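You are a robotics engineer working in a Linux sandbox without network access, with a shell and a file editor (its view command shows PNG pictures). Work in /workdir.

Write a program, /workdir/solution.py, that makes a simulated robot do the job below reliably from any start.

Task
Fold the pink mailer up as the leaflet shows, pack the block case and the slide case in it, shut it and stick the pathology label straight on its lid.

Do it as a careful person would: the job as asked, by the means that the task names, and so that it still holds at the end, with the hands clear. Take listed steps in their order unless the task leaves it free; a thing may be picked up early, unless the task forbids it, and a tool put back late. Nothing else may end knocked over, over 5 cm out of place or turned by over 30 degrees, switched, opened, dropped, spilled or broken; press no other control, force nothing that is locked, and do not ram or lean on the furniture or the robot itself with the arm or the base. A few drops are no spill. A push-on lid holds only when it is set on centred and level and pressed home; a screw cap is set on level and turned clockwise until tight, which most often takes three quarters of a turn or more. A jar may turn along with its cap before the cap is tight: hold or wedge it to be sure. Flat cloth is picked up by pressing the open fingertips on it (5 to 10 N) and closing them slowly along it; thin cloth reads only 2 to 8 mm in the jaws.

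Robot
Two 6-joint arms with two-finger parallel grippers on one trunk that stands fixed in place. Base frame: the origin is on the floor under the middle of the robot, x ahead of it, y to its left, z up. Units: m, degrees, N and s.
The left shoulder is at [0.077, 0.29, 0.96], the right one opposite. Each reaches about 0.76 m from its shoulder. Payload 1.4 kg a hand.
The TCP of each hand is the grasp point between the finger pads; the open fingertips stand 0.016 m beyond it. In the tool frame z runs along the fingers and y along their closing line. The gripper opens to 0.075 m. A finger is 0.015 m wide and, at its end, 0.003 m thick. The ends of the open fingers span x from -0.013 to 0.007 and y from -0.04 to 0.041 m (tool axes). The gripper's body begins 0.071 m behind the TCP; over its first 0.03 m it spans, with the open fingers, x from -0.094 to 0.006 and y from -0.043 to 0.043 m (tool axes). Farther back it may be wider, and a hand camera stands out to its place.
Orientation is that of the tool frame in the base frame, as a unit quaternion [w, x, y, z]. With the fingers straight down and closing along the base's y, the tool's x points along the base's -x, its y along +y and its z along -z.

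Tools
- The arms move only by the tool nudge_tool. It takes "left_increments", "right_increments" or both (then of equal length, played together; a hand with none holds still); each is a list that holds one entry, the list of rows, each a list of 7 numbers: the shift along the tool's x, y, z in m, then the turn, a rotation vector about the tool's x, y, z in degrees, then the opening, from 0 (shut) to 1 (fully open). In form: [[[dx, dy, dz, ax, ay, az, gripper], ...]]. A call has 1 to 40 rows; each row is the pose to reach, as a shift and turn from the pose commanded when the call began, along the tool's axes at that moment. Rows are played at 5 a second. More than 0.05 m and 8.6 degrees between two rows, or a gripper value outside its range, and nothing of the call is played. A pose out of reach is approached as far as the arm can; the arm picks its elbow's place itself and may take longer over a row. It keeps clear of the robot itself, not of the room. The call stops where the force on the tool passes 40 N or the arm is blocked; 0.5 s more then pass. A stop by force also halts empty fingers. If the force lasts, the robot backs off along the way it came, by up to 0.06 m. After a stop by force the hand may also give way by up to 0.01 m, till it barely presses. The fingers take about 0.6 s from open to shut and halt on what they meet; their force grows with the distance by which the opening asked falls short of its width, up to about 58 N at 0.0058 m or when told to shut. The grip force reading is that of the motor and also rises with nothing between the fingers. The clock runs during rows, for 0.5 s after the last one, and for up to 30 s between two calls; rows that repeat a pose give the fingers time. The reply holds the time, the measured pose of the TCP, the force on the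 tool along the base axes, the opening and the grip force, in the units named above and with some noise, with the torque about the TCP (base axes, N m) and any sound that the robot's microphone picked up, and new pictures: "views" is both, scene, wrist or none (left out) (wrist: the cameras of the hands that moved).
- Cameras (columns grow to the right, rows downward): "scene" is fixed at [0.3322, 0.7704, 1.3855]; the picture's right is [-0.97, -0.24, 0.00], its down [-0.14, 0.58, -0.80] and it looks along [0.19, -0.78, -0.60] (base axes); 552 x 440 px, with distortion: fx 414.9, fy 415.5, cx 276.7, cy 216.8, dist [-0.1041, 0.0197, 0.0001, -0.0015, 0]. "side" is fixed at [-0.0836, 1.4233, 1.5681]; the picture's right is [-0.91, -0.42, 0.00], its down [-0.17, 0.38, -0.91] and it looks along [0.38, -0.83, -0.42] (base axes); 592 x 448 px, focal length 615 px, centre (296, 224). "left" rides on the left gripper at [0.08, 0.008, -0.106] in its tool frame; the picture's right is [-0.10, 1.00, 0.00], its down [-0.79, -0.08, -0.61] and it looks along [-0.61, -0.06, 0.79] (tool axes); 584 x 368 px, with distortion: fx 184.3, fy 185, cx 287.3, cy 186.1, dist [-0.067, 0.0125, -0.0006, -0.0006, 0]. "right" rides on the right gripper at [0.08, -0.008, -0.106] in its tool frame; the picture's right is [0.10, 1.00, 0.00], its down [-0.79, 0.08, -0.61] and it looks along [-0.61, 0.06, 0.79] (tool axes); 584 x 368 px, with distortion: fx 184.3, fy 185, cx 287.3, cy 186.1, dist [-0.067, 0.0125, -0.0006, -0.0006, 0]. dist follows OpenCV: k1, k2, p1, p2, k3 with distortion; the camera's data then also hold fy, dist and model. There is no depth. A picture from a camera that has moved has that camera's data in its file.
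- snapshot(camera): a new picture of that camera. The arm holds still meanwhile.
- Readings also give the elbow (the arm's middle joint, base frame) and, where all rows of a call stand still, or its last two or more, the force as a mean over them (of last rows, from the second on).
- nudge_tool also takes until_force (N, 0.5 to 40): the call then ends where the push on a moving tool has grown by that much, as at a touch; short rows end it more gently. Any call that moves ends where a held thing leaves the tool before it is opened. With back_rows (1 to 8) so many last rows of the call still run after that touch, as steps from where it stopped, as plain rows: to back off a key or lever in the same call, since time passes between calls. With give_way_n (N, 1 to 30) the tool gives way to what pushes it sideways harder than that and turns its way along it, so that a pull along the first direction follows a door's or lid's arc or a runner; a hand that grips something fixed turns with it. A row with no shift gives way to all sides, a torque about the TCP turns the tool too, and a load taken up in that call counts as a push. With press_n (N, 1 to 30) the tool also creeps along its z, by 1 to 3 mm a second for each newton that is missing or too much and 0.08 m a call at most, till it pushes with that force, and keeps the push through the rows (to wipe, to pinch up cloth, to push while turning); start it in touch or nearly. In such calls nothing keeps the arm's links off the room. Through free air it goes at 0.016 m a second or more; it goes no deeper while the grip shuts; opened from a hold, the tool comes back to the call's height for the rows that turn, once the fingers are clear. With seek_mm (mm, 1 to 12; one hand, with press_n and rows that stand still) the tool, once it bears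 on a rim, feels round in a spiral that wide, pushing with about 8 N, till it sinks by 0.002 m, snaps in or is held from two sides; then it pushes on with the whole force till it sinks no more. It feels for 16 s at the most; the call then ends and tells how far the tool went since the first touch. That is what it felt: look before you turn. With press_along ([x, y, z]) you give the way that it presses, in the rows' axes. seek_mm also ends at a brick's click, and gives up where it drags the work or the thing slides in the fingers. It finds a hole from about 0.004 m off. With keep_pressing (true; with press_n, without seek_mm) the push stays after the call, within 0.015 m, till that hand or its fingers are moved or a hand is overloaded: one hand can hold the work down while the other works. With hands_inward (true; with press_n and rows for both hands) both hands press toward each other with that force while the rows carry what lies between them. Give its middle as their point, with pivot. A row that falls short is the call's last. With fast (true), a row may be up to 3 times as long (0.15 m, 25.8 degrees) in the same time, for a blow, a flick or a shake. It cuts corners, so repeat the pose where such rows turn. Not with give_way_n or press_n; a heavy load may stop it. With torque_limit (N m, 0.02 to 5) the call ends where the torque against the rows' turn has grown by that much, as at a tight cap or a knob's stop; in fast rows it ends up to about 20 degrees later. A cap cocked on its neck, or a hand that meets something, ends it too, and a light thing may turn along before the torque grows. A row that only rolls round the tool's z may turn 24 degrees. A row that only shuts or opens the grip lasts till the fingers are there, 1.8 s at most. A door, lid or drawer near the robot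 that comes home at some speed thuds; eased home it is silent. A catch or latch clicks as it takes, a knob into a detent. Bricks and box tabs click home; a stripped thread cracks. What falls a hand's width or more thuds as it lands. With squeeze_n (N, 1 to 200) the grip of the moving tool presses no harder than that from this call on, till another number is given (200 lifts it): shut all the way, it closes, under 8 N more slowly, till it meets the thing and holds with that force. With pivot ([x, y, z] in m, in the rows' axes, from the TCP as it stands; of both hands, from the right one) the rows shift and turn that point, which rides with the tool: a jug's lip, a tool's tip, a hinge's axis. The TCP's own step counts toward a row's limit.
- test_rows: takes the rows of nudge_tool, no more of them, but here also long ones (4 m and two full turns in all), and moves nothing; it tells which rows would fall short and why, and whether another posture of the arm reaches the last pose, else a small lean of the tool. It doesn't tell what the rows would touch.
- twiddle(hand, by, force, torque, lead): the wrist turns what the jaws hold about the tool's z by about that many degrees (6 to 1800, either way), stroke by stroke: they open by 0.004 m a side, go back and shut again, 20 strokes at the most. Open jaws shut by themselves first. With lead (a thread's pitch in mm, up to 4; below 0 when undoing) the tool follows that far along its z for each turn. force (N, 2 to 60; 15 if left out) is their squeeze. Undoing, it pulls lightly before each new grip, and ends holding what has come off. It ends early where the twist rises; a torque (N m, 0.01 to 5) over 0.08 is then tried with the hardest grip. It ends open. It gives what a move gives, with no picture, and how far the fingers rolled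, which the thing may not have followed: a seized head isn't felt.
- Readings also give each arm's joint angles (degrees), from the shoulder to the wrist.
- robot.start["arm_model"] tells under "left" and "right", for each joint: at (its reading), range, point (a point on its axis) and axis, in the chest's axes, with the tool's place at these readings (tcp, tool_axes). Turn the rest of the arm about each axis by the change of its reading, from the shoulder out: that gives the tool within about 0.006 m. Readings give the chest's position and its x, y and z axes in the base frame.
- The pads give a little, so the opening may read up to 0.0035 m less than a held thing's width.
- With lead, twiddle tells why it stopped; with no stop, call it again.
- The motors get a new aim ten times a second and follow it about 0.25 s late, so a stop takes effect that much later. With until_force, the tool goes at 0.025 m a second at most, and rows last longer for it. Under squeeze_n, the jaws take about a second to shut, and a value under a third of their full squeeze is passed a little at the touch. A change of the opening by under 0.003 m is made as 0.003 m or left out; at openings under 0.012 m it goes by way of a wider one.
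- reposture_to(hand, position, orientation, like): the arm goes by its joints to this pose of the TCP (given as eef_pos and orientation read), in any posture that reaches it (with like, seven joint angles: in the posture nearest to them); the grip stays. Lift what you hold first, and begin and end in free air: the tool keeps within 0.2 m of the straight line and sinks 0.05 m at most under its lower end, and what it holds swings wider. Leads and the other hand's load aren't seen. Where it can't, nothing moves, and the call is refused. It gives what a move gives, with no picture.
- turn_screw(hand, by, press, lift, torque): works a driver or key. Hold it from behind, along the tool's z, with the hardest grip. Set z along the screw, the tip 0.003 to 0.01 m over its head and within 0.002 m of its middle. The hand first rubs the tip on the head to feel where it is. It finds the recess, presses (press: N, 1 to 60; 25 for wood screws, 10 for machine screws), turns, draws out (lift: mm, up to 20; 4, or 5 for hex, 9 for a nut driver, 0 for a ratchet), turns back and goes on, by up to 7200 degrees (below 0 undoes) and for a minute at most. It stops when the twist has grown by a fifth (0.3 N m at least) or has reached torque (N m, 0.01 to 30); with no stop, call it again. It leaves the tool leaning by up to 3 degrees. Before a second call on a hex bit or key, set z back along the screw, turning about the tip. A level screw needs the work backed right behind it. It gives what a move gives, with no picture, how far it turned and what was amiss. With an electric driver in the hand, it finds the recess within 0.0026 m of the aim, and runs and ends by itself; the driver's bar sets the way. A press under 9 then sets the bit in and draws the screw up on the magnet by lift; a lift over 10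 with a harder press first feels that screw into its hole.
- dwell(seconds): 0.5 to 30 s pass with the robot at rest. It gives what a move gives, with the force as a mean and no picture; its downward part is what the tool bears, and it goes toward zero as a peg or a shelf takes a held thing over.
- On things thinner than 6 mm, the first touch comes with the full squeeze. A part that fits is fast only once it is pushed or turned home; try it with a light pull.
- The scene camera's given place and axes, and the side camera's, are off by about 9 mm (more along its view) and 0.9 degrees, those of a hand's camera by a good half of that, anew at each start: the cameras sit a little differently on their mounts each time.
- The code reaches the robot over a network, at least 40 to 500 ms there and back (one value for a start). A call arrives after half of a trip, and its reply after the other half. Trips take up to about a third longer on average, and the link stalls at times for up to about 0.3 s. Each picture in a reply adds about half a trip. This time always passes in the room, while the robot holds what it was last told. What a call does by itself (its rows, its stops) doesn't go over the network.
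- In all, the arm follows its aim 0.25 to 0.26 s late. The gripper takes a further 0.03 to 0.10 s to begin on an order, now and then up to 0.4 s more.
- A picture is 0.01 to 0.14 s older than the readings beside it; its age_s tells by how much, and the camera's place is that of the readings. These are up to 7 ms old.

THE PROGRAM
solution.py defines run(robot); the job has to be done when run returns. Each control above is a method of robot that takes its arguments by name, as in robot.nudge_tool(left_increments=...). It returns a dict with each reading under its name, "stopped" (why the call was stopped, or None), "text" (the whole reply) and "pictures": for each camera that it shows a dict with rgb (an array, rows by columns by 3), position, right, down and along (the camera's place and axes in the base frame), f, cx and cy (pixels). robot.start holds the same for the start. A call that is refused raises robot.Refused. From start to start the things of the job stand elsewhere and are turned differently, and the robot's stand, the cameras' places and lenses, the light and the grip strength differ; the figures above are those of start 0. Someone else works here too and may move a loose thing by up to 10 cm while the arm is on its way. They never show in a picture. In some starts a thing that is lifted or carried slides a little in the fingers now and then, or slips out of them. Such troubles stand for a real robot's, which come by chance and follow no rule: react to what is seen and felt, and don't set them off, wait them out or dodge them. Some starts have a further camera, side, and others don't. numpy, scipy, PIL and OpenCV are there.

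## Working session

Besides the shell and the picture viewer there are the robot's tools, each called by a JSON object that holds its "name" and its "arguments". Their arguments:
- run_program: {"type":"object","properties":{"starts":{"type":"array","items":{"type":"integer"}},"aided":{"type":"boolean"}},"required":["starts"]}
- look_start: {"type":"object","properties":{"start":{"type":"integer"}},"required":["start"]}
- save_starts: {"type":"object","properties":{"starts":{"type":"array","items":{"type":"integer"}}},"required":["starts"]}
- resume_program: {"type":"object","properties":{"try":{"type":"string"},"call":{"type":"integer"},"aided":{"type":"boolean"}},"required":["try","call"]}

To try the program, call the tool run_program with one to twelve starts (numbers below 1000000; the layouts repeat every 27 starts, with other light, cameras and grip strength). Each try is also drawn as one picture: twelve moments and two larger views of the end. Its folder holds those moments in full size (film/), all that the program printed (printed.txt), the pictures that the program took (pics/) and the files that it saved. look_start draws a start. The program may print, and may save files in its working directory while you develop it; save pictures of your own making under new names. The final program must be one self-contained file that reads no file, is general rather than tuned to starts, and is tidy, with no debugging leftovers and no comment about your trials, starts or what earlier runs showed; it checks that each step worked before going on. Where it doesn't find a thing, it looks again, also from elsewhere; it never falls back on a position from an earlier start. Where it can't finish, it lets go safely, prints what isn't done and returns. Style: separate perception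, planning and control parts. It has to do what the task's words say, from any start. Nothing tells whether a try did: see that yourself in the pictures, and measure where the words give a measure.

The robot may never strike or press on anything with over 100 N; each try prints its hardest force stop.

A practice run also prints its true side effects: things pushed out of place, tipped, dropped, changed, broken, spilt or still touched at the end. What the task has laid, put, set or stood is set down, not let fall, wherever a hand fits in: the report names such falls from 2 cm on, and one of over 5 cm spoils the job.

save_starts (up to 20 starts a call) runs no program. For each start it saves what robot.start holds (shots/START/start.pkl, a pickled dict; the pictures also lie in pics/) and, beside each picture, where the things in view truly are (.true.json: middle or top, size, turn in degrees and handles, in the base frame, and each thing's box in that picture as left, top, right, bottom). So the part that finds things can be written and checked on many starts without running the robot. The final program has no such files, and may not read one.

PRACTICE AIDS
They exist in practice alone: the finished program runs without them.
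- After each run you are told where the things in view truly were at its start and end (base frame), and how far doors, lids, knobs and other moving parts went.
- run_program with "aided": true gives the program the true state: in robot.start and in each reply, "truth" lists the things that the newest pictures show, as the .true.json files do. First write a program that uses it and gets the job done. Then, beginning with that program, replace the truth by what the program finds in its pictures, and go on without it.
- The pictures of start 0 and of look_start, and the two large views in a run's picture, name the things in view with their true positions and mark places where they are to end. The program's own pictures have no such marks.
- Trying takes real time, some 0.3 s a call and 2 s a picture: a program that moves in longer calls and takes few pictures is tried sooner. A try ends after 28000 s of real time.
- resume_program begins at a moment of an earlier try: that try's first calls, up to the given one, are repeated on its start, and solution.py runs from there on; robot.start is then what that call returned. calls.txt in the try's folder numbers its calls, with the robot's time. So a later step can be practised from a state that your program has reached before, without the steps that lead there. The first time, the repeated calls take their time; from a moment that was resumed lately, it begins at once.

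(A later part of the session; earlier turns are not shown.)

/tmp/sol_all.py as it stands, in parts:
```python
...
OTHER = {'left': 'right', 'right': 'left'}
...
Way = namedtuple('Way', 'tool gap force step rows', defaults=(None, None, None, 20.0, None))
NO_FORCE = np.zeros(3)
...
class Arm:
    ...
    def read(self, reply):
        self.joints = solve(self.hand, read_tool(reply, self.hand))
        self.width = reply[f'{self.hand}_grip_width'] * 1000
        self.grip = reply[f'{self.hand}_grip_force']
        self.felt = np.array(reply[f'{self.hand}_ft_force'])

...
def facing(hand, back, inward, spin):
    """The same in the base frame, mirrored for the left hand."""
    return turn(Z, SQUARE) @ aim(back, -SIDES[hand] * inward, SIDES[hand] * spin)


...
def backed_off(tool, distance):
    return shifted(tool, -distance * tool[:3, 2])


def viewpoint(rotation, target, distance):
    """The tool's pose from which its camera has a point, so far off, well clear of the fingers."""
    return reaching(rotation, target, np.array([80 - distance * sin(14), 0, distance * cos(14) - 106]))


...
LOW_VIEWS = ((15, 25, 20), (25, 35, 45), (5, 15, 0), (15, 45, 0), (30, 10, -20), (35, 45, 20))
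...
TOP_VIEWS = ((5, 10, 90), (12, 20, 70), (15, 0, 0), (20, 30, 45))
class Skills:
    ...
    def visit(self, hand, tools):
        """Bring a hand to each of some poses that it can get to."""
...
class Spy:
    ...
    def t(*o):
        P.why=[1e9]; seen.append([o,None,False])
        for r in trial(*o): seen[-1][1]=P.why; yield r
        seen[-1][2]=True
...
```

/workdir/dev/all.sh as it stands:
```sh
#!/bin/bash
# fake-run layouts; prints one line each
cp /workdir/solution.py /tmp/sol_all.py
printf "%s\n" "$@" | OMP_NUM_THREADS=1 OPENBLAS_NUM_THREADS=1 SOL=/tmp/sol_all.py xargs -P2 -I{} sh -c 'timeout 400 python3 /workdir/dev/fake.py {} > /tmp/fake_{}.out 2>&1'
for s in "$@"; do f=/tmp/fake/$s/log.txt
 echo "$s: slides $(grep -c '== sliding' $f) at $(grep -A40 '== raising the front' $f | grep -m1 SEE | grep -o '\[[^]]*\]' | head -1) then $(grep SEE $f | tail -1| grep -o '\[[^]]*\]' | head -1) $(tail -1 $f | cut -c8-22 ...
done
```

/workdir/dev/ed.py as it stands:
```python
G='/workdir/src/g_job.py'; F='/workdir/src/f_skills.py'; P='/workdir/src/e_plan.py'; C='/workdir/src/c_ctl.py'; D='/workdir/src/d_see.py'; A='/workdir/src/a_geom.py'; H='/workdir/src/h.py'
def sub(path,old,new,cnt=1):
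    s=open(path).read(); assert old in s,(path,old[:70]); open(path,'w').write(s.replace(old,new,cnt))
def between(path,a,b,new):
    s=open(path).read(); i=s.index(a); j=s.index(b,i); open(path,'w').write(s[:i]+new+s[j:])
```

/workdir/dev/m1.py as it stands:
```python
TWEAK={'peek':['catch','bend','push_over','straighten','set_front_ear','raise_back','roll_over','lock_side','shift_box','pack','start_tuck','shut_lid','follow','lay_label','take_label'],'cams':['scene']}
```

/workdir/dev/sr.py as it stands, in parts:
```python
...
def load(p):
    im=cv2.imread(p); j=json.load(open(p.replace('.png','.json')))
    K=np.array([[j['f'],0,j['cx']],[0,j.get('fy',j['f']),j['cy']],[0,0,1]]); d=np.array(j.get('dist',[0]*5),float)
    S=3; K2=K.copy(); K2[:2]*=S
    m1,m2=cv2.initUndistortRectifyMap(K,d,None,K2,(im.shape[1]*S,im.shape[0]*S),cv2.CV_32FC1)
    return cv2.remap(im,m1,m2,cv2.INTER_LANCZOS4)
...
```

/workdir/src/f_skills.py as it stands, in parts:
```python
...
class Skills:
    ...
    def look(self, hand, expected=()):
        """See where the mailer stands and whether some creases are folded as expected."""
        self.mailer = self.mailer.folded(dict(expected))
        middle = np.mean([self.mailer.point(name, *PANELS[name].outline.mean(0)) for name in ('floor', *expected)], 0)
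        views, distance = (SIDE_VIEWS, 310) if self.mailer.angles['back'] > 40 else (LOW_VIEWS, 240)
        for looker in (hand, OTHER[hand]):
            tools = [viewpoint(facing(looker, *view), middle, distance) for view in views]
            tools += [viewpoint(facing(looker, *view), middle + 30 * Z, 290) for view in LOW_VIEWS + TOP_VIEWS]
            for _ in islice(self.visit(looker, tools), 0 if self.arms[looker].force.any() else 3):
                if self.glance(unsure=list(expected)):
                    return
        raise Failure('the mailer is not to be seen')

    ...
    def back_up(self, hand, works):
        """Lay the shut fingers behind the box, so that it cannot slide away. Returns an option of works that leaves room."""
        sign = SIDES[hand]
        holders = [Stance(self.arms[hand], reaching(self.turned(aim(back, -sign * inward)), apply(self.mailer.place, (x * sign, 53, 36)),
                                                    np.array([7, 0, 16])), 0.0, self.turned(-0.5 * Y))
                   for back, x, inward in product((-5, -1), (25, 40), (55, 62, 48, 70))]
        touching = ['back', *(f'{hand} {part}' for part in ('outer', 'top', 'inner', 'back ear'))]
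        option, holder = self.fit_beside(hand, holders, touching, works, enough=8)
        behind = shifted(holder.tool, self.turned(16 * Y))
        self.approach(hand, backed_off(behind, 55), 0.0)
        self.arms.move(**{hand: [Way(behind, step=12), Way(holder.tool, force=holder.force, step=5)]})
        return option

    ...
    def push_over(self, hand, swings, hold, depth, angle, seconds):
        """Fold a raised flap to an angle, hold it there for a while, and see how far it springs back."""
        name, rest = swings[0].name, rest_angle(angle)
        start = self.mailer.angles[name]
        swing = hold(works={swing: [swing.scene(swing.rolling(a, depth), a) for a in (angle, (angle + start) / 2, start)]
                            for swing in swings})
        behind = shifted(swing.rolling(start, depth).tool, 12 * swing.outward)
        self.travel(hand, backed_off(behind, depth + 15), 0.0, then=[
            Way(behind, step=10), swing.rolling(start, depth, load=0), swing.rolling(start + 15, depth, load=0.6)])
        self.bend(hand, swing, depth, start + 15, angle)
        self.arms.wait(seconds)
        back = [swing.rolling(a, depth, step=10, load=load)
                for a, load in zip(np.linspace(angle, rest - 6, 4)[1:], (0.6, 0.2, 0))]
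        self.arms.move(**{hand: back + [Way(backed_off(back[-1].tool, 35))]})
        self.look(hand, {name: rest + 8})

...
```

```bash
cd /workdir && cat src/c_ctl.py && cat src/h.py
```

```text
# ----------------------------------------------------------------------------------------------
# Control
# ----------------------------------------------------------------------------------------------

# A place on a path: the tool's true pose, the gap of the jaws, the force that the tips are to
# exert, and the mm per row or the number of rows in which to get there. None keeps what was.
Way = namedtuple('Way', 'tool gap force step rows', defaults=(None, None, None, 20.0, None))
NO_FORCE = np.zeros(3)


def read_tool(reply, hand):
    w, x, y, z = reply[f'{hand}_orientation']
    return pose(Rotation.from_quat([x, y, z, w]).as_matrix(), np.multiply(reply[f'{hand}_eef_pos'], 1000))


class Arm:
    """One arm's readings, its last orders and what is known of its errors."""

    def __init__(self, hand, reply):
        self.hand = hand
        self.offsets = np.zeros(6)
        self.read(reply)
        self.restart(read_tool(reply, hand))
        self.gap, self.adrift = self.width, False

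    def read(self, reply):
        self.joints = solve(self.hand, read_tool(reply, self.hand))
        self.width = reply[f'{self.hand}_grip_width'] * 1000
        self.grip = reply[f'{self.hand}_grip_force']
        self.felt = np.array(reply[f'{self.hand}_ft_force'])

    def restart(self, command):
        self.command, self.goal, self.force, self.lead = command, self.tool, NO_FORCE, np.zeros(6)

    def correct(self, offsets):
        """Take on a better estimate of how the joints stand off their readings."""
        self.offsets = offsets
        self.goal = self.tool

    @property
    def tool(self):
        return forward(self.hand, self.joints + self.offsets)

    def expand(self, ways):
        """One (tool, gap, force) for each row."""
        rows, (tool, gap, force) = [], (self.goal, self.gap, self.force)
        for way in ways:
            end = [old if new is None else new for old, new in zip((tool, gap, force), way)]
            distance, angle = apart(tool, end[0])
            count = way.rows or max(1, int(np.ceil(max(distance / way.step, angle / 7))))
            for share in np.arange(1, count + 1) / count:
                rows.append((blend(tool, end[0], share), gap + (end[1] - gap) * share,
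                             force + (end[2] - force) * share))
            tool, gap, force = end
        return rows

    def commands(self, rows):
        """The poses to order so that the soft, sticking joints follow the rows."""
        if self.force.any():
            joints, lead = solve(self.hand, self.goal) - self.offsets, self.lead
        else:
            joints = self.joints
            lead = np.clip(solve(self.hand, self.command) - joints, -JOINT_PLAY, JOINT_PLAY)
        commands = []
        for tool, gap, force in rows:
            if joint_room(self.hand, tool) < -6:
                raise Failure(f'a pose is out of the {self.hand} arm\'s reach')
            true = solve(self.hand, tool)
            lead = np.clip(lead + 10 * (true - self.offsets - joints), -JOINT_PLAY, JOINT_PLAY)
            joints = true - self.offsets
            aim = joints + lead
            if force.any():
                aim = aim + yielding(self.hand, true, force)
            commands.append((forward(self.hand, np.clip(aim, *(JOINT_RANGE + (0.5, -0.5)).T)), gap))
        (self.goal, self.gap, self.force), self.lead = rows[-1], lead
        return commands


class Arms(dict):
    """Moves both arms along paths."""

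    def __init__(self, robot):
        super().__init__({hand: Arm(hand, robot.start) for hand in HANDS})
        self.robot = robot
        self.clicks = 0

    def take(self, reply):
        for arm in self.values():
            arm.read(reply)
        self.clicks += 'click' in reply['text']
        return reply

    def move(self, hold=1, options=None, **paths):
        plans = {hand: self[hand].expand(ways) for hand, ways in paths.items()}
        count = max(map(len, plans.values())) + hold
        plans = {hand: self[hand].commands(rows + rows[-1:] * (count - len(rows)))
                 for hand, rows in plans.items()}
        self.send([dict(zip(plans, row)) for row in zip(*plans.values())], options or {})

    def jaws(self, hand, gap, rows=2, **options):
        """Open or shut the jaws and leave the arm as it is."""
        self[hand].gap = gap
        self.send([{hand: (self[hand].command, gap)}] * rows, options)

    def send(self, rows, options):
        """Play rows to their end. A stop makes both arms go slack, so an idle one is then ordered anew."""
        idle = {hand: (arm.command, arm.gap) for hand, arm in self.items() if hand not in rows[0]}
        for _ in range(len(rows) // 30 + 8):
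            rows = self.shortened(rows)
            played, stopped = self.play(rows[:40], options)
            rows = [{**idle, **row} if stopped else row for row in rows[played:]]
            if not rows:
                return
        self.give_up('it was stopped again and again')

    def shortened(self, rows):
        """The rows, split where a step would be too long."""
        parted, last = [], {hand: self[hand].command for hand in rows[0]}
        for row in rows:
            lengths = [apart(last[hand], row[hand][0]) for hand in row]
            parts = int(max(max(distance / 48, angle / 8.4) for distance, angle in lengths)) + 1
            parted += [{hand: (blend(last[hand], tool, (part + 1) / parts), gap) for hand, (tool, gap) in row.items()}
                       for part in range(parts)]
            last = {hand: row[hand][0] for hand in row}
        return parted

    def nudge(self, rows, options):
        increments = {f'{hand}_increments': [[
            [*map(float, to_twist(inverse(self[hand].command) @ tool) / (1000, 1000, 1000, 1, 1, 1)),
             float(np.clip(gap / STROKE, 0, 1))] for tool, gap in (row[hand] for row in rows)]] for hand in rows[0]}
        reply = self.take(self.robot.nudge_tool(**increments, **options))
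        for hand, arm in self.items():
            if reply['stopped']:
                arm.command, arm.adrift = read_tool(reply, hand), True
            elif hand in rows[0]:
                arm.command = rows[-1][hand][0]
        return reply

    def play(self, rows, options):
        """Make one call. Returns how many rows are done with, and whether it was stopped.

        Card that slips off a finger stops a call, and a row that falls short ends it."""
        before = {hand: (self[hand].command, None) for hand in rows[0]}
        reply = self.nudge(rows, options)
        if reply['stopped']:
            slipped = re.search(r'row (\d+).*held thing left', reply['stopped'])
            return (int(slipped[1]) - 1, True) if slipped else self.give_up(reply['stopped'])
        misses = re.findall(r'(left|right) hand out of reach.*?row (\d+).*?short by ([\d.]+) m', reply['text'])
        if not misses:
            return len(rows), False
        last, lacks = int(misses[0][1]), {hand: 1000 * float(metres) for hand, _, metres in misses}
        for hand, (tool, _) in rows[last - 1].items():
            start = [before, *rows][last - 1][hand][0]
            self[hand].command = blend(tool, start, min(1, lacks.get(hand, 0) / (apart(tool, start)[0] + 1e-3)))
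            self[hand].adrift = True
        return (last, False) if max(lacks.values()) <= 12 else self.give_up('out of reach')

    def give_up(self, reason):
        for arm in self.values():
            arm.restart(arm.command)
        raise Failure(f'a move was cut short: {reason}')

    def realign(self, hand):
        """After a row fell short, the pose that the robot holds is known only roughly. It lies midway
        between where the sticking joints come to rest from one side and from the other."""
        arm, rests = self[hand], []
        joints = solve(hand, arm.command)
        for side in (1, -1):
            self.send([{hand: (forward(hand, joints + side * off), arm.gap)} for off in (3, 3, 2.2, 1.5, 1, 0.5, 0, 0)], {})
            rests.append(arm.joints)
        arm.command, arm.adrift = forward(hand, np.mean(rests, 0)), False

    def settle(self, *hands, within=2.5):
        """Repeat the goal until the readings agree with it."""
        for _ in range(2):
            off = [hand for hand in hands if
                   np.linalg.norm(apply(self[hand].tool, TIP) - apply(self[hand].goal, TIP)) > within]
            if not off:
                break
            self.move(**{hand: [Way()] for hand in off})

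    def wait(self, seconds):
        self.take(self.robot.dwell(seconds=seconds))




# ---------------- development harness ----------------
import pickle, os, sys, copy, signal, time, traceback
def _alarm(*a): raise SystemExit('WATCHDOG')
signal.signal(signal.SIGALRM,_alarm)
np.set_printoptions(precision=1, suppress=True, linewidth=170)
TRUTH_NAME={n:'pink mailer '+{'front':'front wall','back':'back wall','tuck':'tuck flap'}.get(n,n.replace('outer','outer wall').replace('inner','inner wall').replace(' top',' wall top').replace(' wing',' lid wing')) for n in CREASES}
SHORT={n:{'front':'F','back':'B','lid':'Lid','tuck':'Tk'}.get(n,''.join(w[0] for w in n.split()).upper()) for n in CREASES}
LOG=open('log.txt','w',buffering=1); SPY=JOB=None; STOP_AT=None; TWEAK={}
def log(*a): print(*a,file=LOG)
def vec(v,f='%.1f'): return '['+' '.join(f%x for x in v)+']'
def angs(a,fresh=None): return ' '.join('%s=%.0f%s'%(SHORT[n],v,'' if fresh is None or n in fresh else '?') for n,v in a.items() if abs(v)>2.5)
Arm.told=0
class Spy:
    def __init__(s,robot):
        global SPY; SPY=s
        s.r=robot; s.start=robot.start; signal.alarm(300); s.Refused=robot.Refused; s.n=0; s.truth={}; s.angles=dict.fromkeys(CREASES,0.); s.fresh=set(); s.time=0; s.note(robot.start)
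        if RESUME: s.start=dict(s.start,pictures={h:robot.snapshot(camera=h)['pictures'][h] for h in HANDS})
    def note(s,r):
        s.time=r.get('time',s.time)
        if 'left_ft_force' in r: s.last=r
        for t in r.get('truth') or ():
            s.truth[t['name']]=t
            for n in CREASES:
                if t['name']==TRUTH_NAME[n]: s.angles[n]=t['now']; s.fresh.add(n)
    def __getattr__(s,name):
        f=getattr(s.r,name)
        def call(**k):
            if name!='snapshot': s.fresh=set()
            signal.alarm(1500); r=f(**k); s.n+=1; s.note(r); signal.alarm(300)
            if s.n>4000: raise SystemExit('TOO MANY CALLS')
            for l in r['text'].split('\n'):
                if l and name!='snapshot' and not l.startswith(('left_','right_','chest','time','left joints','right joints','truth')): log('   >>',s.n,l[:160])
            return r
        return call
    def place(s,name='pink mailer'):
        t=s.truth.get('pathology label' if name=='label' else name)
        return t and flat_pose(t['centre'][0]*1e3,t['centre'][1]*1e3,t['yaw'],740 if name=='pink mailer' else t['centre'][2]*1e3-t['size'][2]*500)
    def news(s):
        t=s.truth.get('pink mailer'); old=s.__dict__.setdefault('told',{}); o=[]
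        if not t: return ''
        p=np.r_[np.multiply(t['centre'][:2],1e3),t['yaw']*2,t['tilt']*2]
        if abs(p-old.get('p',1e9)).max()>2.5: old['p']=p; o.append('M(%.0f %.0f|%g t%g)'%(*p[:2],t['yaw'],t['tilt']))
        for n in CREASES:
            if n in s.fresh and abs(s.angles[n]-old.get(n,0))>2.5: old[n]=s.angles[n]; o.append('%s=%.0f'%(SHORT[n],s.angles[n]))
        return ' '.join(o)
    def text(s):
        t=s.truth.get('pink mailer')
        return t and 'M(%.0f %.0f %.0f|%g t%g) '%(*np.multiply(t['centre'],1e3)-(0,0,740),t['yaw'],t['tilt'])+angs(s.angles,s.fresh)
def wrapm(cls,name):
    def deco(g):
        if cls is None: f=globals()[name]; globals()[name]=lambda *a,**k:g(f,*a,**k)
        else: f=getattr(cls,name); setattr(cls,name,lambda *a,**k:g(f,*a,**k))
    return deco
def caller():
    return '<'.join([f.name for f in traceback.extract_stack()[::-1] if f.name[0] not in '<_' and f.name not in('caller','move','attempt','work','run','call')][:3])
@wrapm(Arms,'move')
def _move(f,A,*a,**k):
    f(A,*a,**k); Bi=inverse(JOB.mailer.place); o=[]
    for h in HANDS:
        if h in k or A[h].force.any() and np.linalg.norm(A[h].tool[:3,3]-A[h].told)>1.5:
            A[h].told=A[h].tool[:3,3]; p=apply(Bi@A[h].tool,TIP); o.append('%s%s e%s F%s w%.1f'%(h[0].upper(),vec(p,'%.0f'),vec(p-apply(Bi@A[h].goal,TIP)),vec(Bi[:3,:3]@A[h].felt,'%.0f'),A[h].width)+(' g%.0f'%A[h].grip if A[h].grip>3 else ''))
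    who=caller()
    if any(w in who for w in TWEAK.get('peek',())) and not any(w in who for w in ('visit','park','settle')):
        for c in TWEAK.get('cams',['scene']): SPY.snapshot(camera=c)
        o.append('|| '+SPY.news())
    log('  ',SPY.n,who.rsplit('<',1)[0] if who.count('<')>1 else who,*o)
@wrapm(Planner,'rooms')
def _rooms(f,P,*a):
    r=f(P,*a)
    if min(r)<min(getattr(P,'why',[1e9])): P.why=np.round(r)
    return r
@wrapm(Planner,'choose')
def _choose(f,P,options,trial,*a,**k):
    seen=[]
    def t(*o):
        P.why=[1e9]; seen.append([o,None,False])
        for r in trial(*o): seen[-1][1]=P.why; yield r
        seen[-1][2]=True
    try: return f(P,options,t,*a,**k)
    finally:
        pr=lambda o:[x if np.size(x)<4 else '.' for x in o if not hasattr(x,'tool')]
        if os.environ.get('WHY'):
            for o,w,_ in seen[:40]: log('        ',pr(o),w)
        done=[x for x in seen if x[2]]
        if done: log('   choose %.0f'%min(done[-1][1]),caller(),len(seen),pr(done[-1][0]),done[-1][1])
def rel(a,b): d=inverse(b)@a; return vec(d[:3,3])+'%.1f'%yaw_of(d)
def pack_pic(p): return dict(hand=p.hand,joints=p.joints,slack=p.slack,rgb=np.uint8(np.clip(p.rgb+.5,0,255)),blocked=np.packbits(p.blocked>.5),offsets=p.camera.arm.offsets,error=p.camera.error,given=p.camera.given,focal=p.camera.focal)
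def dump(kind,pictures,**k):
    if 'FAKE' in globals(): return
    os.makedirs('looks',exist_ok=True); i=len(os.listdir('looks'))
    pickle.dump(dict(kind=kind,n=SPY.n,pics=[pack_pic(p) for p in pictures],truth=SPY.truth,true_angles=SPY.angles,fresh=SPY.fresh,**k),open('looks/%03d.pkl'%i,'wb')); return i
@wrapm(None,'fit')
def _fit(f,*a,**k):
    global LAST_FIT; LAST_FIT=f(*a,**k); return LAST_FIT
LAST_FIT=Fit(0,0,0)
@wrapm(None,'track_mailer')
def _track(f,pictures,mailer,unsure):
    t=time.process_time(); m=f(pictures,mailer,unsure); i=dump('mailer',pictures,place=mailer.place,angles=mailer.angles,unsure=unsure,seen=m and (m.place,m.angles))
    log(' SEE#%s %.2f %.0fs'%(i,LAST_FIT.support,time.process_time()-t),'NONE' if m is None else vec(place_of(m))+' moved'+rel(m.place,mailer.place)+' '+angs(m.angles))
    if SPY.truth and m:
        d={n:m.angles[n]-SPY.angles[n] for n in SPY.fresh}; log('   true',SPY.text(),'| err',rel(m.place,SPY.place()),'!!' if max(map(abs,d.values()),default=0)>7 else '',angs(d))
    return m
@wrapm(None,'find_thing')
def _thing(f,pictures,name,z):
    p=f(pictures,name,z); i=dump('thing',pictures,name=name,z=z,seen=p); t=SPY.place(name)
    log(' THING#%s'%i,name,'%.2f'%LAST_FIT.support,'NONE' if p is None else vec(p[:3,3])+'%.1f'%yaw_of(p)+(' err'+rel(p,t) if t is not None else '')); return p
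@wrapm(None,'fit_thing')
def _fthing(f,pictures,name,place,*a):
    p=f(pictures,name,place,*a)
    if 'find_thing' not in caller(): log(' HELD#%s'%dump('held',pictures,name=name,place=place,seen=p.place),name,'%.2f'%p.support,rel(p.place,place))
    return p
@wrapm(None,'lies_in')
def _lies(f,picture,name,mailer):
    r=f(picture,name,mailer); log(' LIES#%s'%dump('lies',[picture],name=name,place=mailer.place),name,r); return r
@wrapm(Eyes,'calibrate')
def _cal(f,E,pictures,blank):
    m=f(E,pictures,blank); i=dump('cal',pictures,place=blank.place,seen=m and (m.place,m.angles))
    log(' CAL#%s'%i,'%d/%d'%(len(E.series[-1][1]) if m else 0,len(pictures)),'NONE' if m is None else vec(place_of(m))+('err'+rel(m.place,SPY.place()) if SPY.truth else '')+' strain'+vec([abs(p.jitter/JOINT_SLACK).max() for p in pictures]),*[vec(E.arms[h].offsets)+vec(E[h].error) for h in HANDS]); return m
@wrapm(Failure,'__init__')
def _fail(f,e,*a): f(e,*a); log(' FAILURE',*a,caller())
def state(job):
    return dict(n=SPY.n,arms={h:job.arms[h].__dict__ for h in HANDS},mailer=(job.mailer.place,job.mailer.angles),table=job.table.__dict__,things=job.things,done=job.done,obstacles=job.planner.obstacles,
        cams={h:(job.eyes[h].error,job.eyes[h].gains,job.eyes[h].given) for h in HANDS},series=len(job.eyes.series),angles=SPY.angles,truth=SPY.truth)
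@wrapm(Job,'attempt')
def _attempt(f,job,action,creases):
    name=next(job.steps())[0]
    if STOP_AT and any(w in name for w in STOP_AT): pickle.dump(state(job),open('ck_%d.pkl'%SPY.n,'wb')); log('== stop at call',SPY.n); raise SystemExit
    log('==',name,'| call',SPY.n,'%.0fs'%SPY.time); pickle.dump(state(job),open('ck_%d.pkl'%SPY.n,'wb'))
    f(job,action,creases)
@wrapm(Job,'__init__')
def _init(f,job,robot):
    global JOB; f(job,robot); JOB=job
def restore(job,path):
    d=pickle.load(open('/workdir/runs/'+path+'.pkl','rb')); SPY.n=TWEAK.get('n',d['n']); SPY.angles=d['angles']; SPY.truth=d['truth']
    job.mailer=Mailer(*d['mailer']); job.table=Table.__new__(Table); job.table.__dict__=d['table']; job.things=d['things']; job.done=d['done']; job.planner.obstacles=d['obstacles']; job.eyes.series=[None]*d['series']; job.survey=lambda:None
    for h in HANDS:
        job.arms[h].__dict__.update(d['arms'][h]); job.arms[h].__dict__.update(TWEAK.get(h,{})); job.eyes[h].error,job.eyes[h].gains,job.eyes[h].given=d['cams'][h]
        if 'FAKE' in globals(): FAKE.cmd[h]=job.arms[h].command; FAKE.nudge_tool(**{h+'_increments':[[[0]*6+[job.arms[h].gap/75]]]})
RESUME=None; _run=run
def run(robot):
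    if RESUME: wrapm(Job,'__init__')(lambda f,job,r:(f(job,r),restore(job,RESUME))[0])
    try: _run(Spy(robot))
    except SystemExit as e: log('EXIT',e)
    except Exception: log(traceback.format_exc()); print(traceback.format_exc()[-600:])
    log('== end call',SPY.n,'%.0fs'%SPY.time,SPY.text())
```

```bash
cd /workdir && python3 - <<'E'
exec(open('dev/ed.py').read())
sub(F,"""        for looker in (hand, OTHER[hand]):
            tools = [viewpoint(facing(looker, *view), middle, distance) for view in views]
            tools += [viewpoint(facing(looker, *view), middle + 30 * Z, 290) for view in LOW_VIEWS + TOP_VIEWS]
            for _ in islice(self.visit(looker, tools), 0 if self.arms[looker].force.any() else 3):""","""        for looker in [hand] if self.arms[OTHER[hand]].force.any() else [hand, OTHER[hand]]:
            tools = [viewpoint(facing(looker, *view), middle, distance) for view in views]
            tools += [viewpoint(facing(looker, *view), middle + 30 * Z, 290) for view in LOW_VIEWS + TOP_VIEWS]
            for _ in islice(self.visit(looker, tools), 3):""")
sub(F,"back + [Way(backed_off(back[-1].tool, 35))]","back + [Way(backed_off(back[-1].tool, 35), force=NO_FORCE)]")
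E
./mk dev/m1.py; time dev/all.sh 0 1 2 4 8 17
```

```text
0: slides 2 at [413.0 145.0 -90.0] then [410.0 20.0 -90.0] call 428 789s M   3!
1: slides 2 at [433.0 45.0 -90.0] then [433.0 45.0 -90.0] call 434 806s M   3!
2: slides 2 at [413.0 175.0 -90.0] then [410.0 70.0 -90.0] call 386 704s M Stopped: shutting the lid did not work. Not done: shutting the lid, peeling the label off,  5  FAILURE there is no room for the hands choose<fit_beside<back_up; 1  FAILURE shutting the lid did not work ; 2!
4: slides 3 at [413.0 70.0 -90.0] then [410.0 20.0 -90.0] call 435 811s M   3!
8: slides 3 at [413.0 155.0 -90.0] then [410.0 20.0 -90.0] call 432 807s M   3!
17: slides 3 at [413.0 45.0 -90.0] then [413.0 45.0 -90.0] call 429 805s M   3!
real	1m18.385s
user	2m25.815s
sys	0m1.775s
```

```bash
cd /workdir && grep -B3 -A2 '!!' /tmp/fake/0/log.txt | cut -c1-220; WHY=1 timeout 300 python3 dev/fake.py 2 >/dev/null; grep -A30 '== shutting' /tmp/fake/2/log.txt | head -48 | cut -c1-200; grep THING /tmp/fake/2/log.txt | head -4; cat dev/fake.py | head -70
```

```text
   258 pack R[210 136 65] e[0.0 0.0 -0.0] F[-0 0 -0] w45.0 g15 || 
   260 travel<pack R[24 -26 100] e[0.0 0.0 0.0] F[-0 0 -0] w45.0 g15 || 
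 SEE#None 0.00 0s [410.0 20.0 -90.0] moved[0.0 0.0 0.0]0.0 F=89 B=88 RFE=90 RBE=90 RO=90 RT=86 RI=94 LFE=90 LBE=90 LO=90 LT=86 LI=94
   true M(431 192 1|-110 t0)  | err [168.8 39.1 0.0]20.0 !! RBE=90 RFE=90 LT=86 RI=94 F=89 B=88 LO=90 RO=90 LFE=90 RT=86
 HELD#None block case 1.00 [0.0 0.0 0.0]0.0
   262 pack R[24 -1 20] e[-0.0 0.0 0.0] F[-0 0 -0] w45.0 g15 || 
--
   276 pack R[195 66 65] e[-0.0 0.0 0.0] F[-0 0 -0] w31.0 g15 || 
   279 travel<pack R[-30 -28 100] e[0.0 -0.0 0.0] F[-0 0 -0] w31.0 g15 || 
 SEE#None 0.00 0s [410.0 20.0 -90.0] moved[0.0 0.0 0.0]0.0 F=89 B=88 RFE=90 RBE=90 RO=90 RT=86 RI=94 LFE=90 LBE=90 LO=90 LT=86 LI=94
   true M(431 192 1|-110 t0)  | err [168.8 39.1 0.0]20.0 !! RBE=90 RFE=90 LT=86 RI=94 F=89 B=88 LO=90 RO=90 LFE=90 RT=86
 HELD#None slide case 1.00 [0.0 0.0 0.0]0.0
   281 pack R[-30 -3 20] e[0.0 -0.0 -0.0] F[-0 0 -0] w31.0 g15 || 
--
== laying the label on the lid | call 401 723s
   403 travel<lay_label R[20 -11 170] e[0.0 -0.0 0.0] F[-0 0 -0] w2.0 g15 || 
 SEE#None 0.00 0s [410.0 20.0 -90.0] moved[0.0 0.0 0.0]0.0 F=89 B=88 Lid=91 Tk=89 RFE=90 RBE=90 RO=90 RT=86 RI=94 RW=92 LFE=90 LBE=90 LO=90 LT=86 LI=94 LW=92
   true M(431 192 1|-110 t0)  | err [168.8 39.1 0.0]20.0 !! RBE=90 RFE=90 LT=86 RI=94 F=89 B=88 LO=90 RW=92 RO=90 LFE=90 RT=86
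   405 lay_label R[20 -11 137] e[0.0 -0.0 0.0] F[-0 0 -0] w2.0 g15 || 
   406 travel<visit L[-18 12 222] e[-0.0 -0.0 0.0] F[-1 -0 -0] w62.0 g15
== shutting the lid | call 346 639s
   348 let_go<withdraw R[69 -52 81] e[-0.0 -0.0 0.0] F[-0 -0 1] w20.0 g15 || 
   349 travel<park L[-270 -102 174] e[0.0 0.0 0.0] F[-1 0 0] w2.0 g15
   350 travel<park R[410 -102 174] e[0.0 0.0 0.0] F[-0 -0 1] w20.0 g15
   351 travel<park L[-270 -101 174] e[0.0 0.0 0.0] F[-1 0 0] w2.0 g15
 FAILURE there is no room for the hands choose<fit_beside<back_up
         [25] [108. 209.  20.  46.  38.  13.   5.   4.  -9.]
         [25] [ 89. 209.  20.  50.  29.   2.   6.   1. -11.]
         [25] [119. 209.  20.  34.  48.  14.   6.  12.  -5.]
         [25] [ 68. 209.  20.  50.  18.   8.   7.   2. -11.]
         [25] [106. 209.  20.  50.  38.   4.   5.   1. -19.]
         [25] [ 87. 209.  20.  50.  29.  13.   6.   1. -19.]
         [25] [126. 209.  20.  50.  48.   2.   5.   5. -10.]
         [25] [ 65. 209.  20.  50.  18.  23.  11.   2. -19.]
         [25] [115. 200.  20.  50.  43.  -1.   0.   7. -11.]
         [25] [ 96. 200.  20.  50.  32.  -1.   0.   0. -11.]
         [25] [134. 200.  20.  50.  53.  -1.   0.   9.  -3.]
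         [25] [ 76. 200.  20.  50.  20.   8.   0.   0. -11.]
         [25] [113. 200.  20.  50.  43.   3.   0.   2. -11.]
         [25] [ 94. 200.  20.  50.  32.  13.   0.   0. -11.]
         [25] [132. 200.  20.  50.  53.  -0.   0.   2. -11.]
         [25] [ 73. 200.  20.  50.  20.  23.   9.   0. -11.]
         [35] [108. 209.  20.  50.  38.   2.   5.   4.  -9.]
         [35] [ 89. 209.  20.  50.  29.   2.   6.   1. -11.]
         [35] [119. 209.  20.  50.  48.   2.   5.  12.  -5.]
         [35] [ 68. 209.  20.  50.  18.   8.   7.   2. -11.]
         [35] [106. 209.  20.  50.  38.   4.   5.   1. -19.]
         [35] [ 87. 209.  20.  50.  29.  13.   6.   1. -19.]
         [35] [126. 209.  20.  50.  48.   2.   5.   5. -10.]
         [35] [ 65. 209.  20.  50.  18.  23.  11.   2. -19.]
         [35] [115. 200.  20.  50.  43.  -1.   0.   7. -11.]
--
== shutting the lid | call 355 656s
   356 travel<park L[-270 -102 174] e[0.0 -0.0 0.0] F[-1 0 0] w2.0 g15
   357 travel<park R[410 -102 174] e[0.0 0.0 0.0] F[-0 -0 1] w20.0 g15
   358 travel<park L[-270 -101 174] e[0.0 0.0 0.0] F[-1 0 0] w2.0 g15
 FAILURE there is no room for the hands choose<fit_beside<back_up
         [25] [108. 209.  20.  46.  38.  13.   5.   4.  -9.]
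         [25] [ 89. 209.  20.  50.  29.   2.   6.   1. -11.]
         [25] [119. 209.  20.  34.  48.  14.   6.  12.  -5.]
         [25] [ 68. 209.  20.  50.  18.   8.   7.   2. -11.]
         [25] [106. 209.  20.  50.  38.   4.   5.   1. -19.]
         [25] [ 87. 209.  20.  50.  29.  13.   6.   1. -19.]
         [25] [126. 209.  20.  50.  48.   2.   5.   5. -10.]
         [25] [ 65. 209.  20.  50.  18.  23.  11.   2. -19.]
         [25] [115. 200.  20.  50.  43.  -1.   0.   7. -11.]
         [25] [ 96. 200.  20.  50.  32.  -1.   0.   0. -11.]
         [25] [134. 200.  20.  50.  53.  -1.   0.   9.  -3.]
 THING#None block case 0.00 [470.0 -110.0 748.0]-90.0
 THING#None slide case 0.00 [398.0 -110.0 748.0]-90.0
 THING#None label 0.00 [571.0 -110.0 823.0]-90.0
 THING#None block case 0.00 [470.0 -110.0 748.0]-90.0
# kinematic stand-in for the robot: runs solution.py offline (perception replaced by expectation).  fake.py START  -> /tmp/fake/START/log.txt
import sys,pickle,json,os,numpy as np,cv2
from scipy.spatial.transform import Rotation as R_
N=int(sys.argv[1]); os.makedirs(f'/tmp/fake/{N}',exist_ok=True); os.chdir(f'/tmp/fake/{N}')
G={'__name__':'sol'}; src=open(os.environ.get('SOL','/workdir/solution.py')).read(); i=src.index('# ---------------- development harness'); exec(compile(src[:i],'solution.py','exec'),G)
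globals().update({k:v for k,v in G.items() if k[0]!='_' and k!='run'})
T={t['name']:t for c in ('side','scene','left','right') if os.path.exists(f'/workdir/shots/{N}/pics/000_{c}.true.json') for t in json.load(open(f'/workdir/shots/{N}/pics/000_{c}.true.json'))['things']}
tp=lambda t,z:flat_pose(t['centre'][0]*1e3,t['centre'][1]*1e3,t['yaw'],z)
L=tp(T['pathology label'],823); TH={'label':L,'block case':L@pose(turn(Z,0),(0,-100.6,-75)),'slide case':L@pose(turn(Z,0),(0,-172.6,-75))}
for n in CASES:
    if n in T: TH[n]=tp(T[n],748)
EDGE=json.load(open('/workdir/dev/edges.json'))[str(N)]
def _table(s,pics):
    s.slant,s.near=0,EDGE; loc=apply(inverse(L),np.dstack([GRID,0*GRID[...,0]]))
    free=np.uint8(~((abs(loc[...,0])<82)&(abs(loc[...,1]+51)<162))&(GRID[...,0]<EDGE+450)&(GRID[...,0]>=170))
    s.distances=CELL*(distance_transform_edt(free)-distance_transform_edt(1-free))
Table.__init__=_table
def _cal(E,p,b): E.series.append((0,p)); return Mailer(tp(T['pink mailer'],740)) if len(E.series)==1 else b
Eyes.calibrate=_cal; Eyes.take=lambda s,*h:[type("P",(),{"jitter":np.zeros(6)})]*len(h)
def _find(p,n,z):
    if abs(z-3-G['JOB'].mailer.place[2,3])<1: return G['JOB'].mailer.place@pose(turn(Z,-90),(*PLACES[n],3))
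    return TH[n]
G.update(find_mailer=lambda p,m,*a:m,track_mailer=lambda p,m,u:m,find_thing=_find,fit_thing=lambda p,n,pl,*a:Sighting(pl,1-('take_label' in G['caller']())),lies_in=lambda *a:True)
exec(compile('\n'*src[:i].count('\n')+src[i:],'solution.py','exec'),G)
class Fake:
    class Refused(Exception): pass
    def __init__(s,n):
        s.start=pickle.load(open(f'/workdir/shots/{n}/start.pkl','rb')); s.start.pop('truth',0); s.r={k:v for k,v in s.start.items() if k!='pictures'}
        s.cmd={h:read_tool(s.start,h) for h in HANDS}; s.r['text']=''; s.r['stopped']=None; s.case=0
    def nudge_tool(s,**k):
        n=max(len(v[0]) for a,v in k.items() if 'incre' in a); worst=1e9
        for i in range(n):
            worst=min(worst,arms_apart({h:s.cmd[h]@from_twist(np.array(k[h+'_increments'][0][i][:6])*[1e3,1e3,1e3,1,1,1]) if h+'_increments' in k else s.cmd[h] for h in s.cmd}))
        if worst<5: G['log']('   !! arms apart %.0f'%worst)
        if 'squeeze_n' in k: s.case=0 if k['squeeze_n']>100 else .031 if 'block case' in G['JOB'].done else .045
        for h in s.cmd:
            if h+'_increments' in k:
                rows=np.array(k[h+'_increments'][0]); assert len(rows)<=40
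                s.cmd[h]=s.cmd[h]@from_twist(rows[-1,:6]*[1e3,1e3,1e3,1,1,1]); arm=G['JOB'].arms[h]
                M=forward(h,solve(h,arm.goal)-arm.offsets); x,y,z,w=R_.from_matrix(M[:3,:3]).as_quat()
                s.r[h+'_eef_pos']=M[:3,3]/1e3; s.r[h+'_orientation']=[w,x,y,z]; s.r[h+'_grip_width']=max(rows[-1,6]*.075,.002,s.case*(h=='right'))
        s.r['time']+=len(rows)*.2+.7; s.r['text']='chest click'*('lock_side' in G['caller']() or 'lock_side' in ''.join(f.name for f in G['traceback'].extract_stack())); s.r['left_grip_force']=s.r['right_grip_force']=15.; return dict(s.r)
    def dwell(s,seconds): s.r['time']+=seconds; return dict(s.r)
    def snapshot(s,camera): return dict(truth=list(T.values()),text='',stopped=None,pictures={camera:s.start['pictures'].get(camera)})
G['FAKE']=f=Fake(N); G['run'](f)
```

```bash
cd /workdir && python3 - <<'E'
exec(open('dev/ed.py').read())
sub(F,"product((-5, -1), (25, 40), (55, 62, 48, 70))","product((-5, -1), (25, 40, 10), (55, 62, 48, 70, 40, 32))")
E
sed -i "s/\$(grep -c '!!' \$f)!/\$(grep -c '!! arms' \$f)!/" dev/all.sh
./mk dev/m1.py; dev/all.sh 2 0; grep 'choose.*back_up' /tmp/fake/2/log.txt /tmp/fake/0/log.txt | cut -c1-200
```

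```text
2: slides 2 at [413.0 175.0 -90.0] then [410.0 70.0 -90.0] call 424 777s M   0!
0: slides 2 at [413.0 145.0 -90.0] then [410.0 20.0 -90.0] call 428 789s M   0!
/tmp/fake/2/log.txt:   choose 2 fit_beside<back_up<shut_lid 144 [25] [110. 209.  20.  19.  38.   2.   5.  11.   5.]
/tmp/fake/0/log.txt:   choose 11 fit_beside<back_up<shut_lid 10 [25] [ 58. 209.  20.  50.  18.  25.  11.  37.  64.]
```

```bash
cd /workdir && python3 - <<'E'
exec(open('dev/ed.py').read())
sub(F,"product((-5, -1), (25, 40, 10), (55, 62, 48, 70, 40, 32))","product((-5, -1, -12), (25, 40, 10), (55, 62, 48, 70, 40, 30))")
E
./mk dev/m1.py; WHY=1 timeout 300 python3 dev/fake.py 2; grep 'choose.*back_up' /tmp/fake/2/log.txt | cut -c1-200; (dev/all.sh $(seq 0 26) > /tmp/all27.txt 2>&1 &) ; sleep 1
```

```text
Stopped: shutting the lid did not work. Not done: shutting the lid, peeling the label off, laying the label on the lid, pressing the label down.
   choose 11 fit_beside<back_up<shut_lid 105 [35] [ 28. 225.  20.  21.  39.  11.  13.  23.  14.]
   choose 11 fit_beside<back_up<shut_lid 216 [35] [ 28. 225.  20.  21.  39.  11.  13.  23.  14.]
   choose 11 fit_beside<back_up<shut_lid 216 [35] [ 28. 225.  20.  21.  39.  11.  13.  23.  14.]
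   choose 11 fit_beside<back_up<shut_lid 216 [35] [ 28. 225.  20.  21.  39.  11.  13.  23.  14.]
   choose 11 fit_beside<back_up<shut_lid 216 [35] [ 28. 225.  20.  21.  39.  11.  13.  23.  14.]
```

```bash
cd /workdir && pkill -f dev/fake.py; pkill xargs; sleep 1; pkill -f dev/fake.py; timeout 300 python3 dev/fake.py 2; grep -A12 '== shutting' /tmp/fake/2/log.txt | head -24 | cut -c1-200
```

```text
Stopped: shutting the lid did not work. Not done: shutting the lid, peeling the label off, laying the label on the lid, pressing the label down.
== shutting the lid | call 346 639s
   348 let_go<withdraw R[69 -52 81] e[-0.0 -0.0 0.0] F[-0 -0 1] w20.0 g15 || 
   349 travel<park L[-270 -102 174] e[0.0 0.0 0.0] F[-1 0 0] w2.0 g15
   350 travel<park R[410 -102 174] e[0.0 0.0 0.0] F[-0 -0 1] w20.0 g15
   351 travel<park L[-270 -101 174] e[0.0 0.0 0.0] F[-1 0 0] w2.0 g15
   choose 11 fit_beside<back_up<shut_lid 105 [35] [ 28. 225.  20.  21.  39.  11.  13.  23.  14.]
 FAILURE a place is out of the right arm's reach route<travel<approach
   352 travel<park L[-270 -101 174] e[0.0 0.0 0.0] F[-1 0 0] w2.0 g15
   353 travel<park R[410 -102 174] e[0.0 0.0 0.0] F[-0 -0 1] w20.0 g15
   354 travel<park L[-270 -101 174] e[0.0 0.0 0.0] F[-1 0 0] w2.0 g15
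   355 travel<visit L[-80 -84 216] e[0.0 -0.0 -0.0] F[-1 0 0] w2.0 g15
 SEE#None 0.00 0s [410.0 70.0 -90.0] moved[0.0 0.0 0.0]0.0 F=89 B=88 Tk=46 RFE=90 RBE=90 RO=90 RT=86 RI=94 RW=92 LFE=90 LBE=90 LO=90 LT=86 LI=94 LW=92
   true M(404 277 1|-104 t0)  | err [199.4 55.9 0.0]14.0  
== shutting the lid | call 355 656s
   356 travel<park L[-270 -102 174] e[0.0 -0.0 0.0] F[-1 0 0] w2.0 g15
   357 travel<park R[410 -102 174] e[0.0 0.0 0.0] F[-0 -0 1] w20.0 g15
   358 travel<park L[-270 -101 174] e[0.0 0.0 0.0] F[-1 0 0] w2.0 g15
   choose 11 fit_beside<back_up<shut_lid 216 [35] [ 28. 225.  20.  21.  39.  11.  13.  23.  14.]
 FAILURE a place is out of the right arm's reach route<travel<approach
   359 travel<park L[-270 -101 174] e[0.0 0.0 0.0] F[-1 0 0] w2.0 g15
   360 travel<park R[410 -102 174] e[0.0 0.0 0.0] F[-0 -0 1] w20.0 g15
   361 travel<park L[-270 -101 174] e[0.0 0.0 0.0] F[-1 0 0] w2.0 g15
   362 travel<visit L[-80 -84 216] e[-0.0 0.0 0.0] F[-1 0 0] w2.0 g15
 SEE#None 0.00 0s [410.0 70.0 -90.0] moved[0.0 0.0 0.0]0.0 F=89 B=88 Tk=46 RFE=90 RBE=90 RO=90 RT=86 RI=94 RW=92 LFE=90 LBE=90 LO=90 LT=86 LI=94 LW=92
```

```bash
cd /workdir && cat dev/feas.py; cat /tmp/all27.txt | head -5; cat dev/edges.json; python3 - <<'E'
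import json,os
for N in range(27):
    T={t['name']:t for c in ('side','scene','left','right') if os.path.exists(f'/workdir/shots/{N}/pics/000_{c}.true.json') for t in json.load(open(f'/workdir/shots/{N}/pics/000_{c}.true.json'))['things']}
    f=lambda n:'(%.0f %.0f|%g)'%(T[n]['centre'][0]*1e3,T[n]['centre'][1]*1e3,T[n]['yaw']) if n in T else '-'
    print(N,f('pink mailer'),f('pathology label'),f('slide case'))
E
```

```text
# feasible places per step:  feas.py [step name part ...]
exec(open('/workdir/dev/lib.py').read())
from multiprocessing import Pool
class NA(Arm):
    def __init__(s,h): s.hand=h; s.offsets=np.zeros(6); s.gap=s.width=0.; s.grip=15; s.felt=NO_FORCE; s.joints=solve(h,PARK[h]); s.restart(PARK[h]); s.adrift=False
class NAS(Arms):
    def __init__(s): dict.__init__(s,{h:NA(h) for h in HANDS}); s.clicks=0; s.worst=99
    def play(s,rows,o):
        for h in rows[0]:
            a=s[h]; a.command=rows[-1][h][0]; a.joints=solve(h,a.goal); a.width=max(a.gap,2)
            s.worst=min(s.worst,3*min(joint_room(h,r[h][0]) for r in rows)+ 3)
        s.clicks+=1; return len(rows),False
    def wait(s,t): pass
class NJ(Job):
    def __init__(s,place,angles):
        s.arms=NAS(); s.planner=Planner(s.arms); s.mailer=Mailer(place).folded(angles); s.things={}; s.done=set(); s.least=99; s.eyes=s
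        ch=s.planner.choose
        def choose(o,t,*a,**k):
            best=ch(o,t,*a,**k); s.least=min(s.least,min(t(*best))); return best
        s.planner.choose=choose
    def take(s,*h): return []
    def look(s,h,e=()): s.mailer=s.mailer.folded(dict(e))
    def glance(s,*a,**k): return True
    def check_hold(s,*a): pass
    def check_packed(s,*a): pass
    def spot(s,name,hand='right'): return s.things[name]
    def find_label(s,h,p,t): return p
track_mailer=lambda p,m,u:m
fit_thing=lambda p,n,pl,*a:Sighting(pl,1)
A={}; STEPS=[]
def add(name,f,**after):
    STEPS.append((name,f,dict(A))); A.update({k.replace('_',' '):v for k,v in after.items()})
exec(open('/workdir/dev/feas_steps.py').read())
XS=[int(x) for x in os.environ.get('XS','350 375 400 425 450').split()]; YS=[int(x) for x in os.environ.get('YS','-20 20 60 100 140 175').split()]; YAW=float(os.environ.get('YAW',-90))
def one(a):
    i,x,y=a; name,f,ang=STEPS[i]; j=NJ(flat_pose(x,y,YAW,TABLE),ang)
    j.things={'block case':flat_pose(520,-230,-90,748),'slide case':flat_pose(450,-230,-90,748),'label':flat_pose(620,-230,-90,823)}
    try: f(j); return '%3.0f'%min(j.least,j.arms.worst)
    except Failure as e:
        import traceback; 
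        if os.environ.get('WHY'): print(name,x,y,e,[t.name for t in traceback.extract_tb(e.__traceback__)][2:])
        return '  '+('r' if 'reach' in str(e) else 'w' if 'way' in str(e) else 's' if 'seen' in str(e) else '-')
if __name__=='__main__':
    print(' '*14,' | '.join('x%d'%x+' '*(4*len(YS)-5) for x in XS),' y',YS)
    with Pool(2) as p:
        for i,(name,_,_) in enumerate(STEPS):
            if sys.argv[1:] and not any(w in name for w in sys.argv[1:]): continue
            r=p.map(one,[(i,x,y) for x in XS for y in YS],1)
            print('%-14s'%name,' | '.join(' '.join(r[k:k+len(YS)]) for k in range(0,len(r),len(YS))),flush=True)
Terminated                 printf "%s\n" "$@" | OMP_NUM_THREADS=1 OPENBLAS_NUM_THREADS=1 SOL=/tmp/sol_all.py xargs -P2 -I{} sh -c 'timeout 400 python3 /workdir/dev/fake.py {} > /tmp/fake_{}.out 2>&1'
0: slides 1 at [413.0 145.0 -90.0] then [413.0 145.0 -90.0] old_down<hold_f   0!
1: slides 2 at [433.0 45.0 -90.0] then [433.0 45.0 -90.0] ing the front w   0!
2: slides 2 at [413.0 175.0 -90.0] then [410.0 70.0 -90.0] call 386 704s M   5  FAILURE a place is out of the right arm's reach route<travel<approach; 1  FAILURE shutting the lid did not work ; 0!
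grep: /tmp/fake/3/log.txt: No such file or directory
{"0": 269, "1": 361, "2": 205, "3": 262, "4": 217, "5": 255, "6": 258, "7": 217, "8": 274, "9": 346, "10": 307, "11": 245, "12": 277, "13": 281, "14": 258, "15": 312, "16": 336, "17": 272, "18": 315, "19": 235, "20": 266, "21": 270, "22": 220, "23": 259, "24": 278, "25": 218, "26": 375}0 (431 192|-110) (646 -204|-102) (477 -168|-102)
1 (478 57|-112) (738 -233|-95) (566 -217|-95)
2 (404 277|-104) (571 -110|-90) (398 -110|-90)
3 (431 208|-58) (654 -148|-96) (482 -129|-96)
4 (402 119|5) (566 -223|-89) (394 -226|-89)
5 (383 -9|-105) (633 -298|-90) (460 -299|-90)
6 (417 56|-106) (677 -298|-93) (505 -289|-93)
7 (344 199|-131) (574 -137|-91) (402 -134|-91)
8 (486 223|144) (621 -160|-90) (448 -160|-90)
9 (484 245|-58) (736 -141|-98) (565 -117|-98)
10 (475 -3|-89) (694 -285|-86) (522 -298|-86)
11 (439 167|-85) (611 -200|-97) (440 -180|-97)
12 (377 54|-109) (656 -250|-97) (485 -230|-97)
13 (445 91|-153) (643 -282|-93) (470 -272|-93)
14 (414 156|-43) (642 -232|-85) (470 -248|-85)
15 (445 106|-87) (667 -248|-94) (495 -234|-94)
16 (475 225|-80) (712 -142|-99) (541 -115|-99)
17 (415 -28|53) (641 -277|-88) (468 -281|-88)
18 (447 179|-105) (662 -143|-87) (490 -153|-87)
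19 (388 221|-87) (566 -179|-86) (394 -191|-86)
20 (389 33|-87) (664 -231|-87) (491 -240|-87)
21 (395 99|-76) (628 -232|-86) (456 -243|-86)
22 (371 142|-62) (581 -254|-96) (409 -235|-96)
23 (454 133|-138) (627 -241|-86) (455 -252|-86)
24 (487 240|-67) (683 -141|-97) (511 -121|-97)
25 (371 222|-115) (628 -176|-86) (456 -187|-86)
26 (478 182|-104) (723 -209|-100) (553 -179|-100)
```

```bash
cd /workdir && cat dev/feas_steps.py | tail -12; python3 - <<'E'
exec(open('dev/ed.py').read())
sub(F,"product((-5, -1, -12), (25, 40, 10), (55, 62, 48, 70, 40, 30))","product((-5, -1), (25, 40), (55, 62, 48, 70))")
E
```

```text
    add(h[0]+' back ear',lambda j,h=h:j.set_back_ear(h),**{h+'_back_ear':94})
add('close r',lambda j:j.close_right(),right_outer=51,right_top=49,right_inner=9,back=42,left_back_ear=80)
add('close r2',lambda j:j.close_right(),right_top=60,right_inner=40)
add('close r3',lambda j:j.close_right(),right_outer=90,right_top=86,right_inner=94,back=88,left_back_ear=80)
add('close l',lambda j:j.close_left(),left_outer=90,left_top=86,left_inner=94,left_back_ear=90)
add('pack block',lambda j:j.pack('block case'))
add('pack slide',lambda j:j.pack('slide case'))
add('tuck',lambda j:j.start_tuck(),tuck=44)
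add('r wing',lambda j:j.set_wing('right'),right_wing=96)
add('l wing',lambda j:j.set_wing('left'),left_wing=96)
add('lid',lambda j:j.shut_lid(),lid=91,tuck=89)
add('label',lambda j:(j.take_label(),j.lay_label(),j.press_label()))
```

```bash
cd /workdir && sed -i "s/^add('lid',lambda j:j.shut_lid(),lid=91,tuck=89)/add('lid r',lambda j:j.shut_lid('right'))\nadd('lid',lambda j:j.shut_lid(),lid=91,tuck=89)/" dev/feas_steps.py && time XS='390 410 430 450' YS='-10 20 45 70 100' python3 dev/feas.py lid
```

```text
               x390                | x410                | x430                | x450                 y [-10, 20, 45, 70, 100]
pack slide       6   6   6   6   6 |   6   6   6   6   6 |   6   6   6   6   6 |   6   6   6   6   6
lid r           11  11  11  11  11 |  11  11  11  11   r |  11  11  11   r   - |  11   r   -   -   -
lid             11  11  11  11  11 |  11  10  11  11  11 |  11  11  11  11  11 |   r  11  11  11  11
real	0m31.399s
user	1m0.597s
sys	0m0.145s
```

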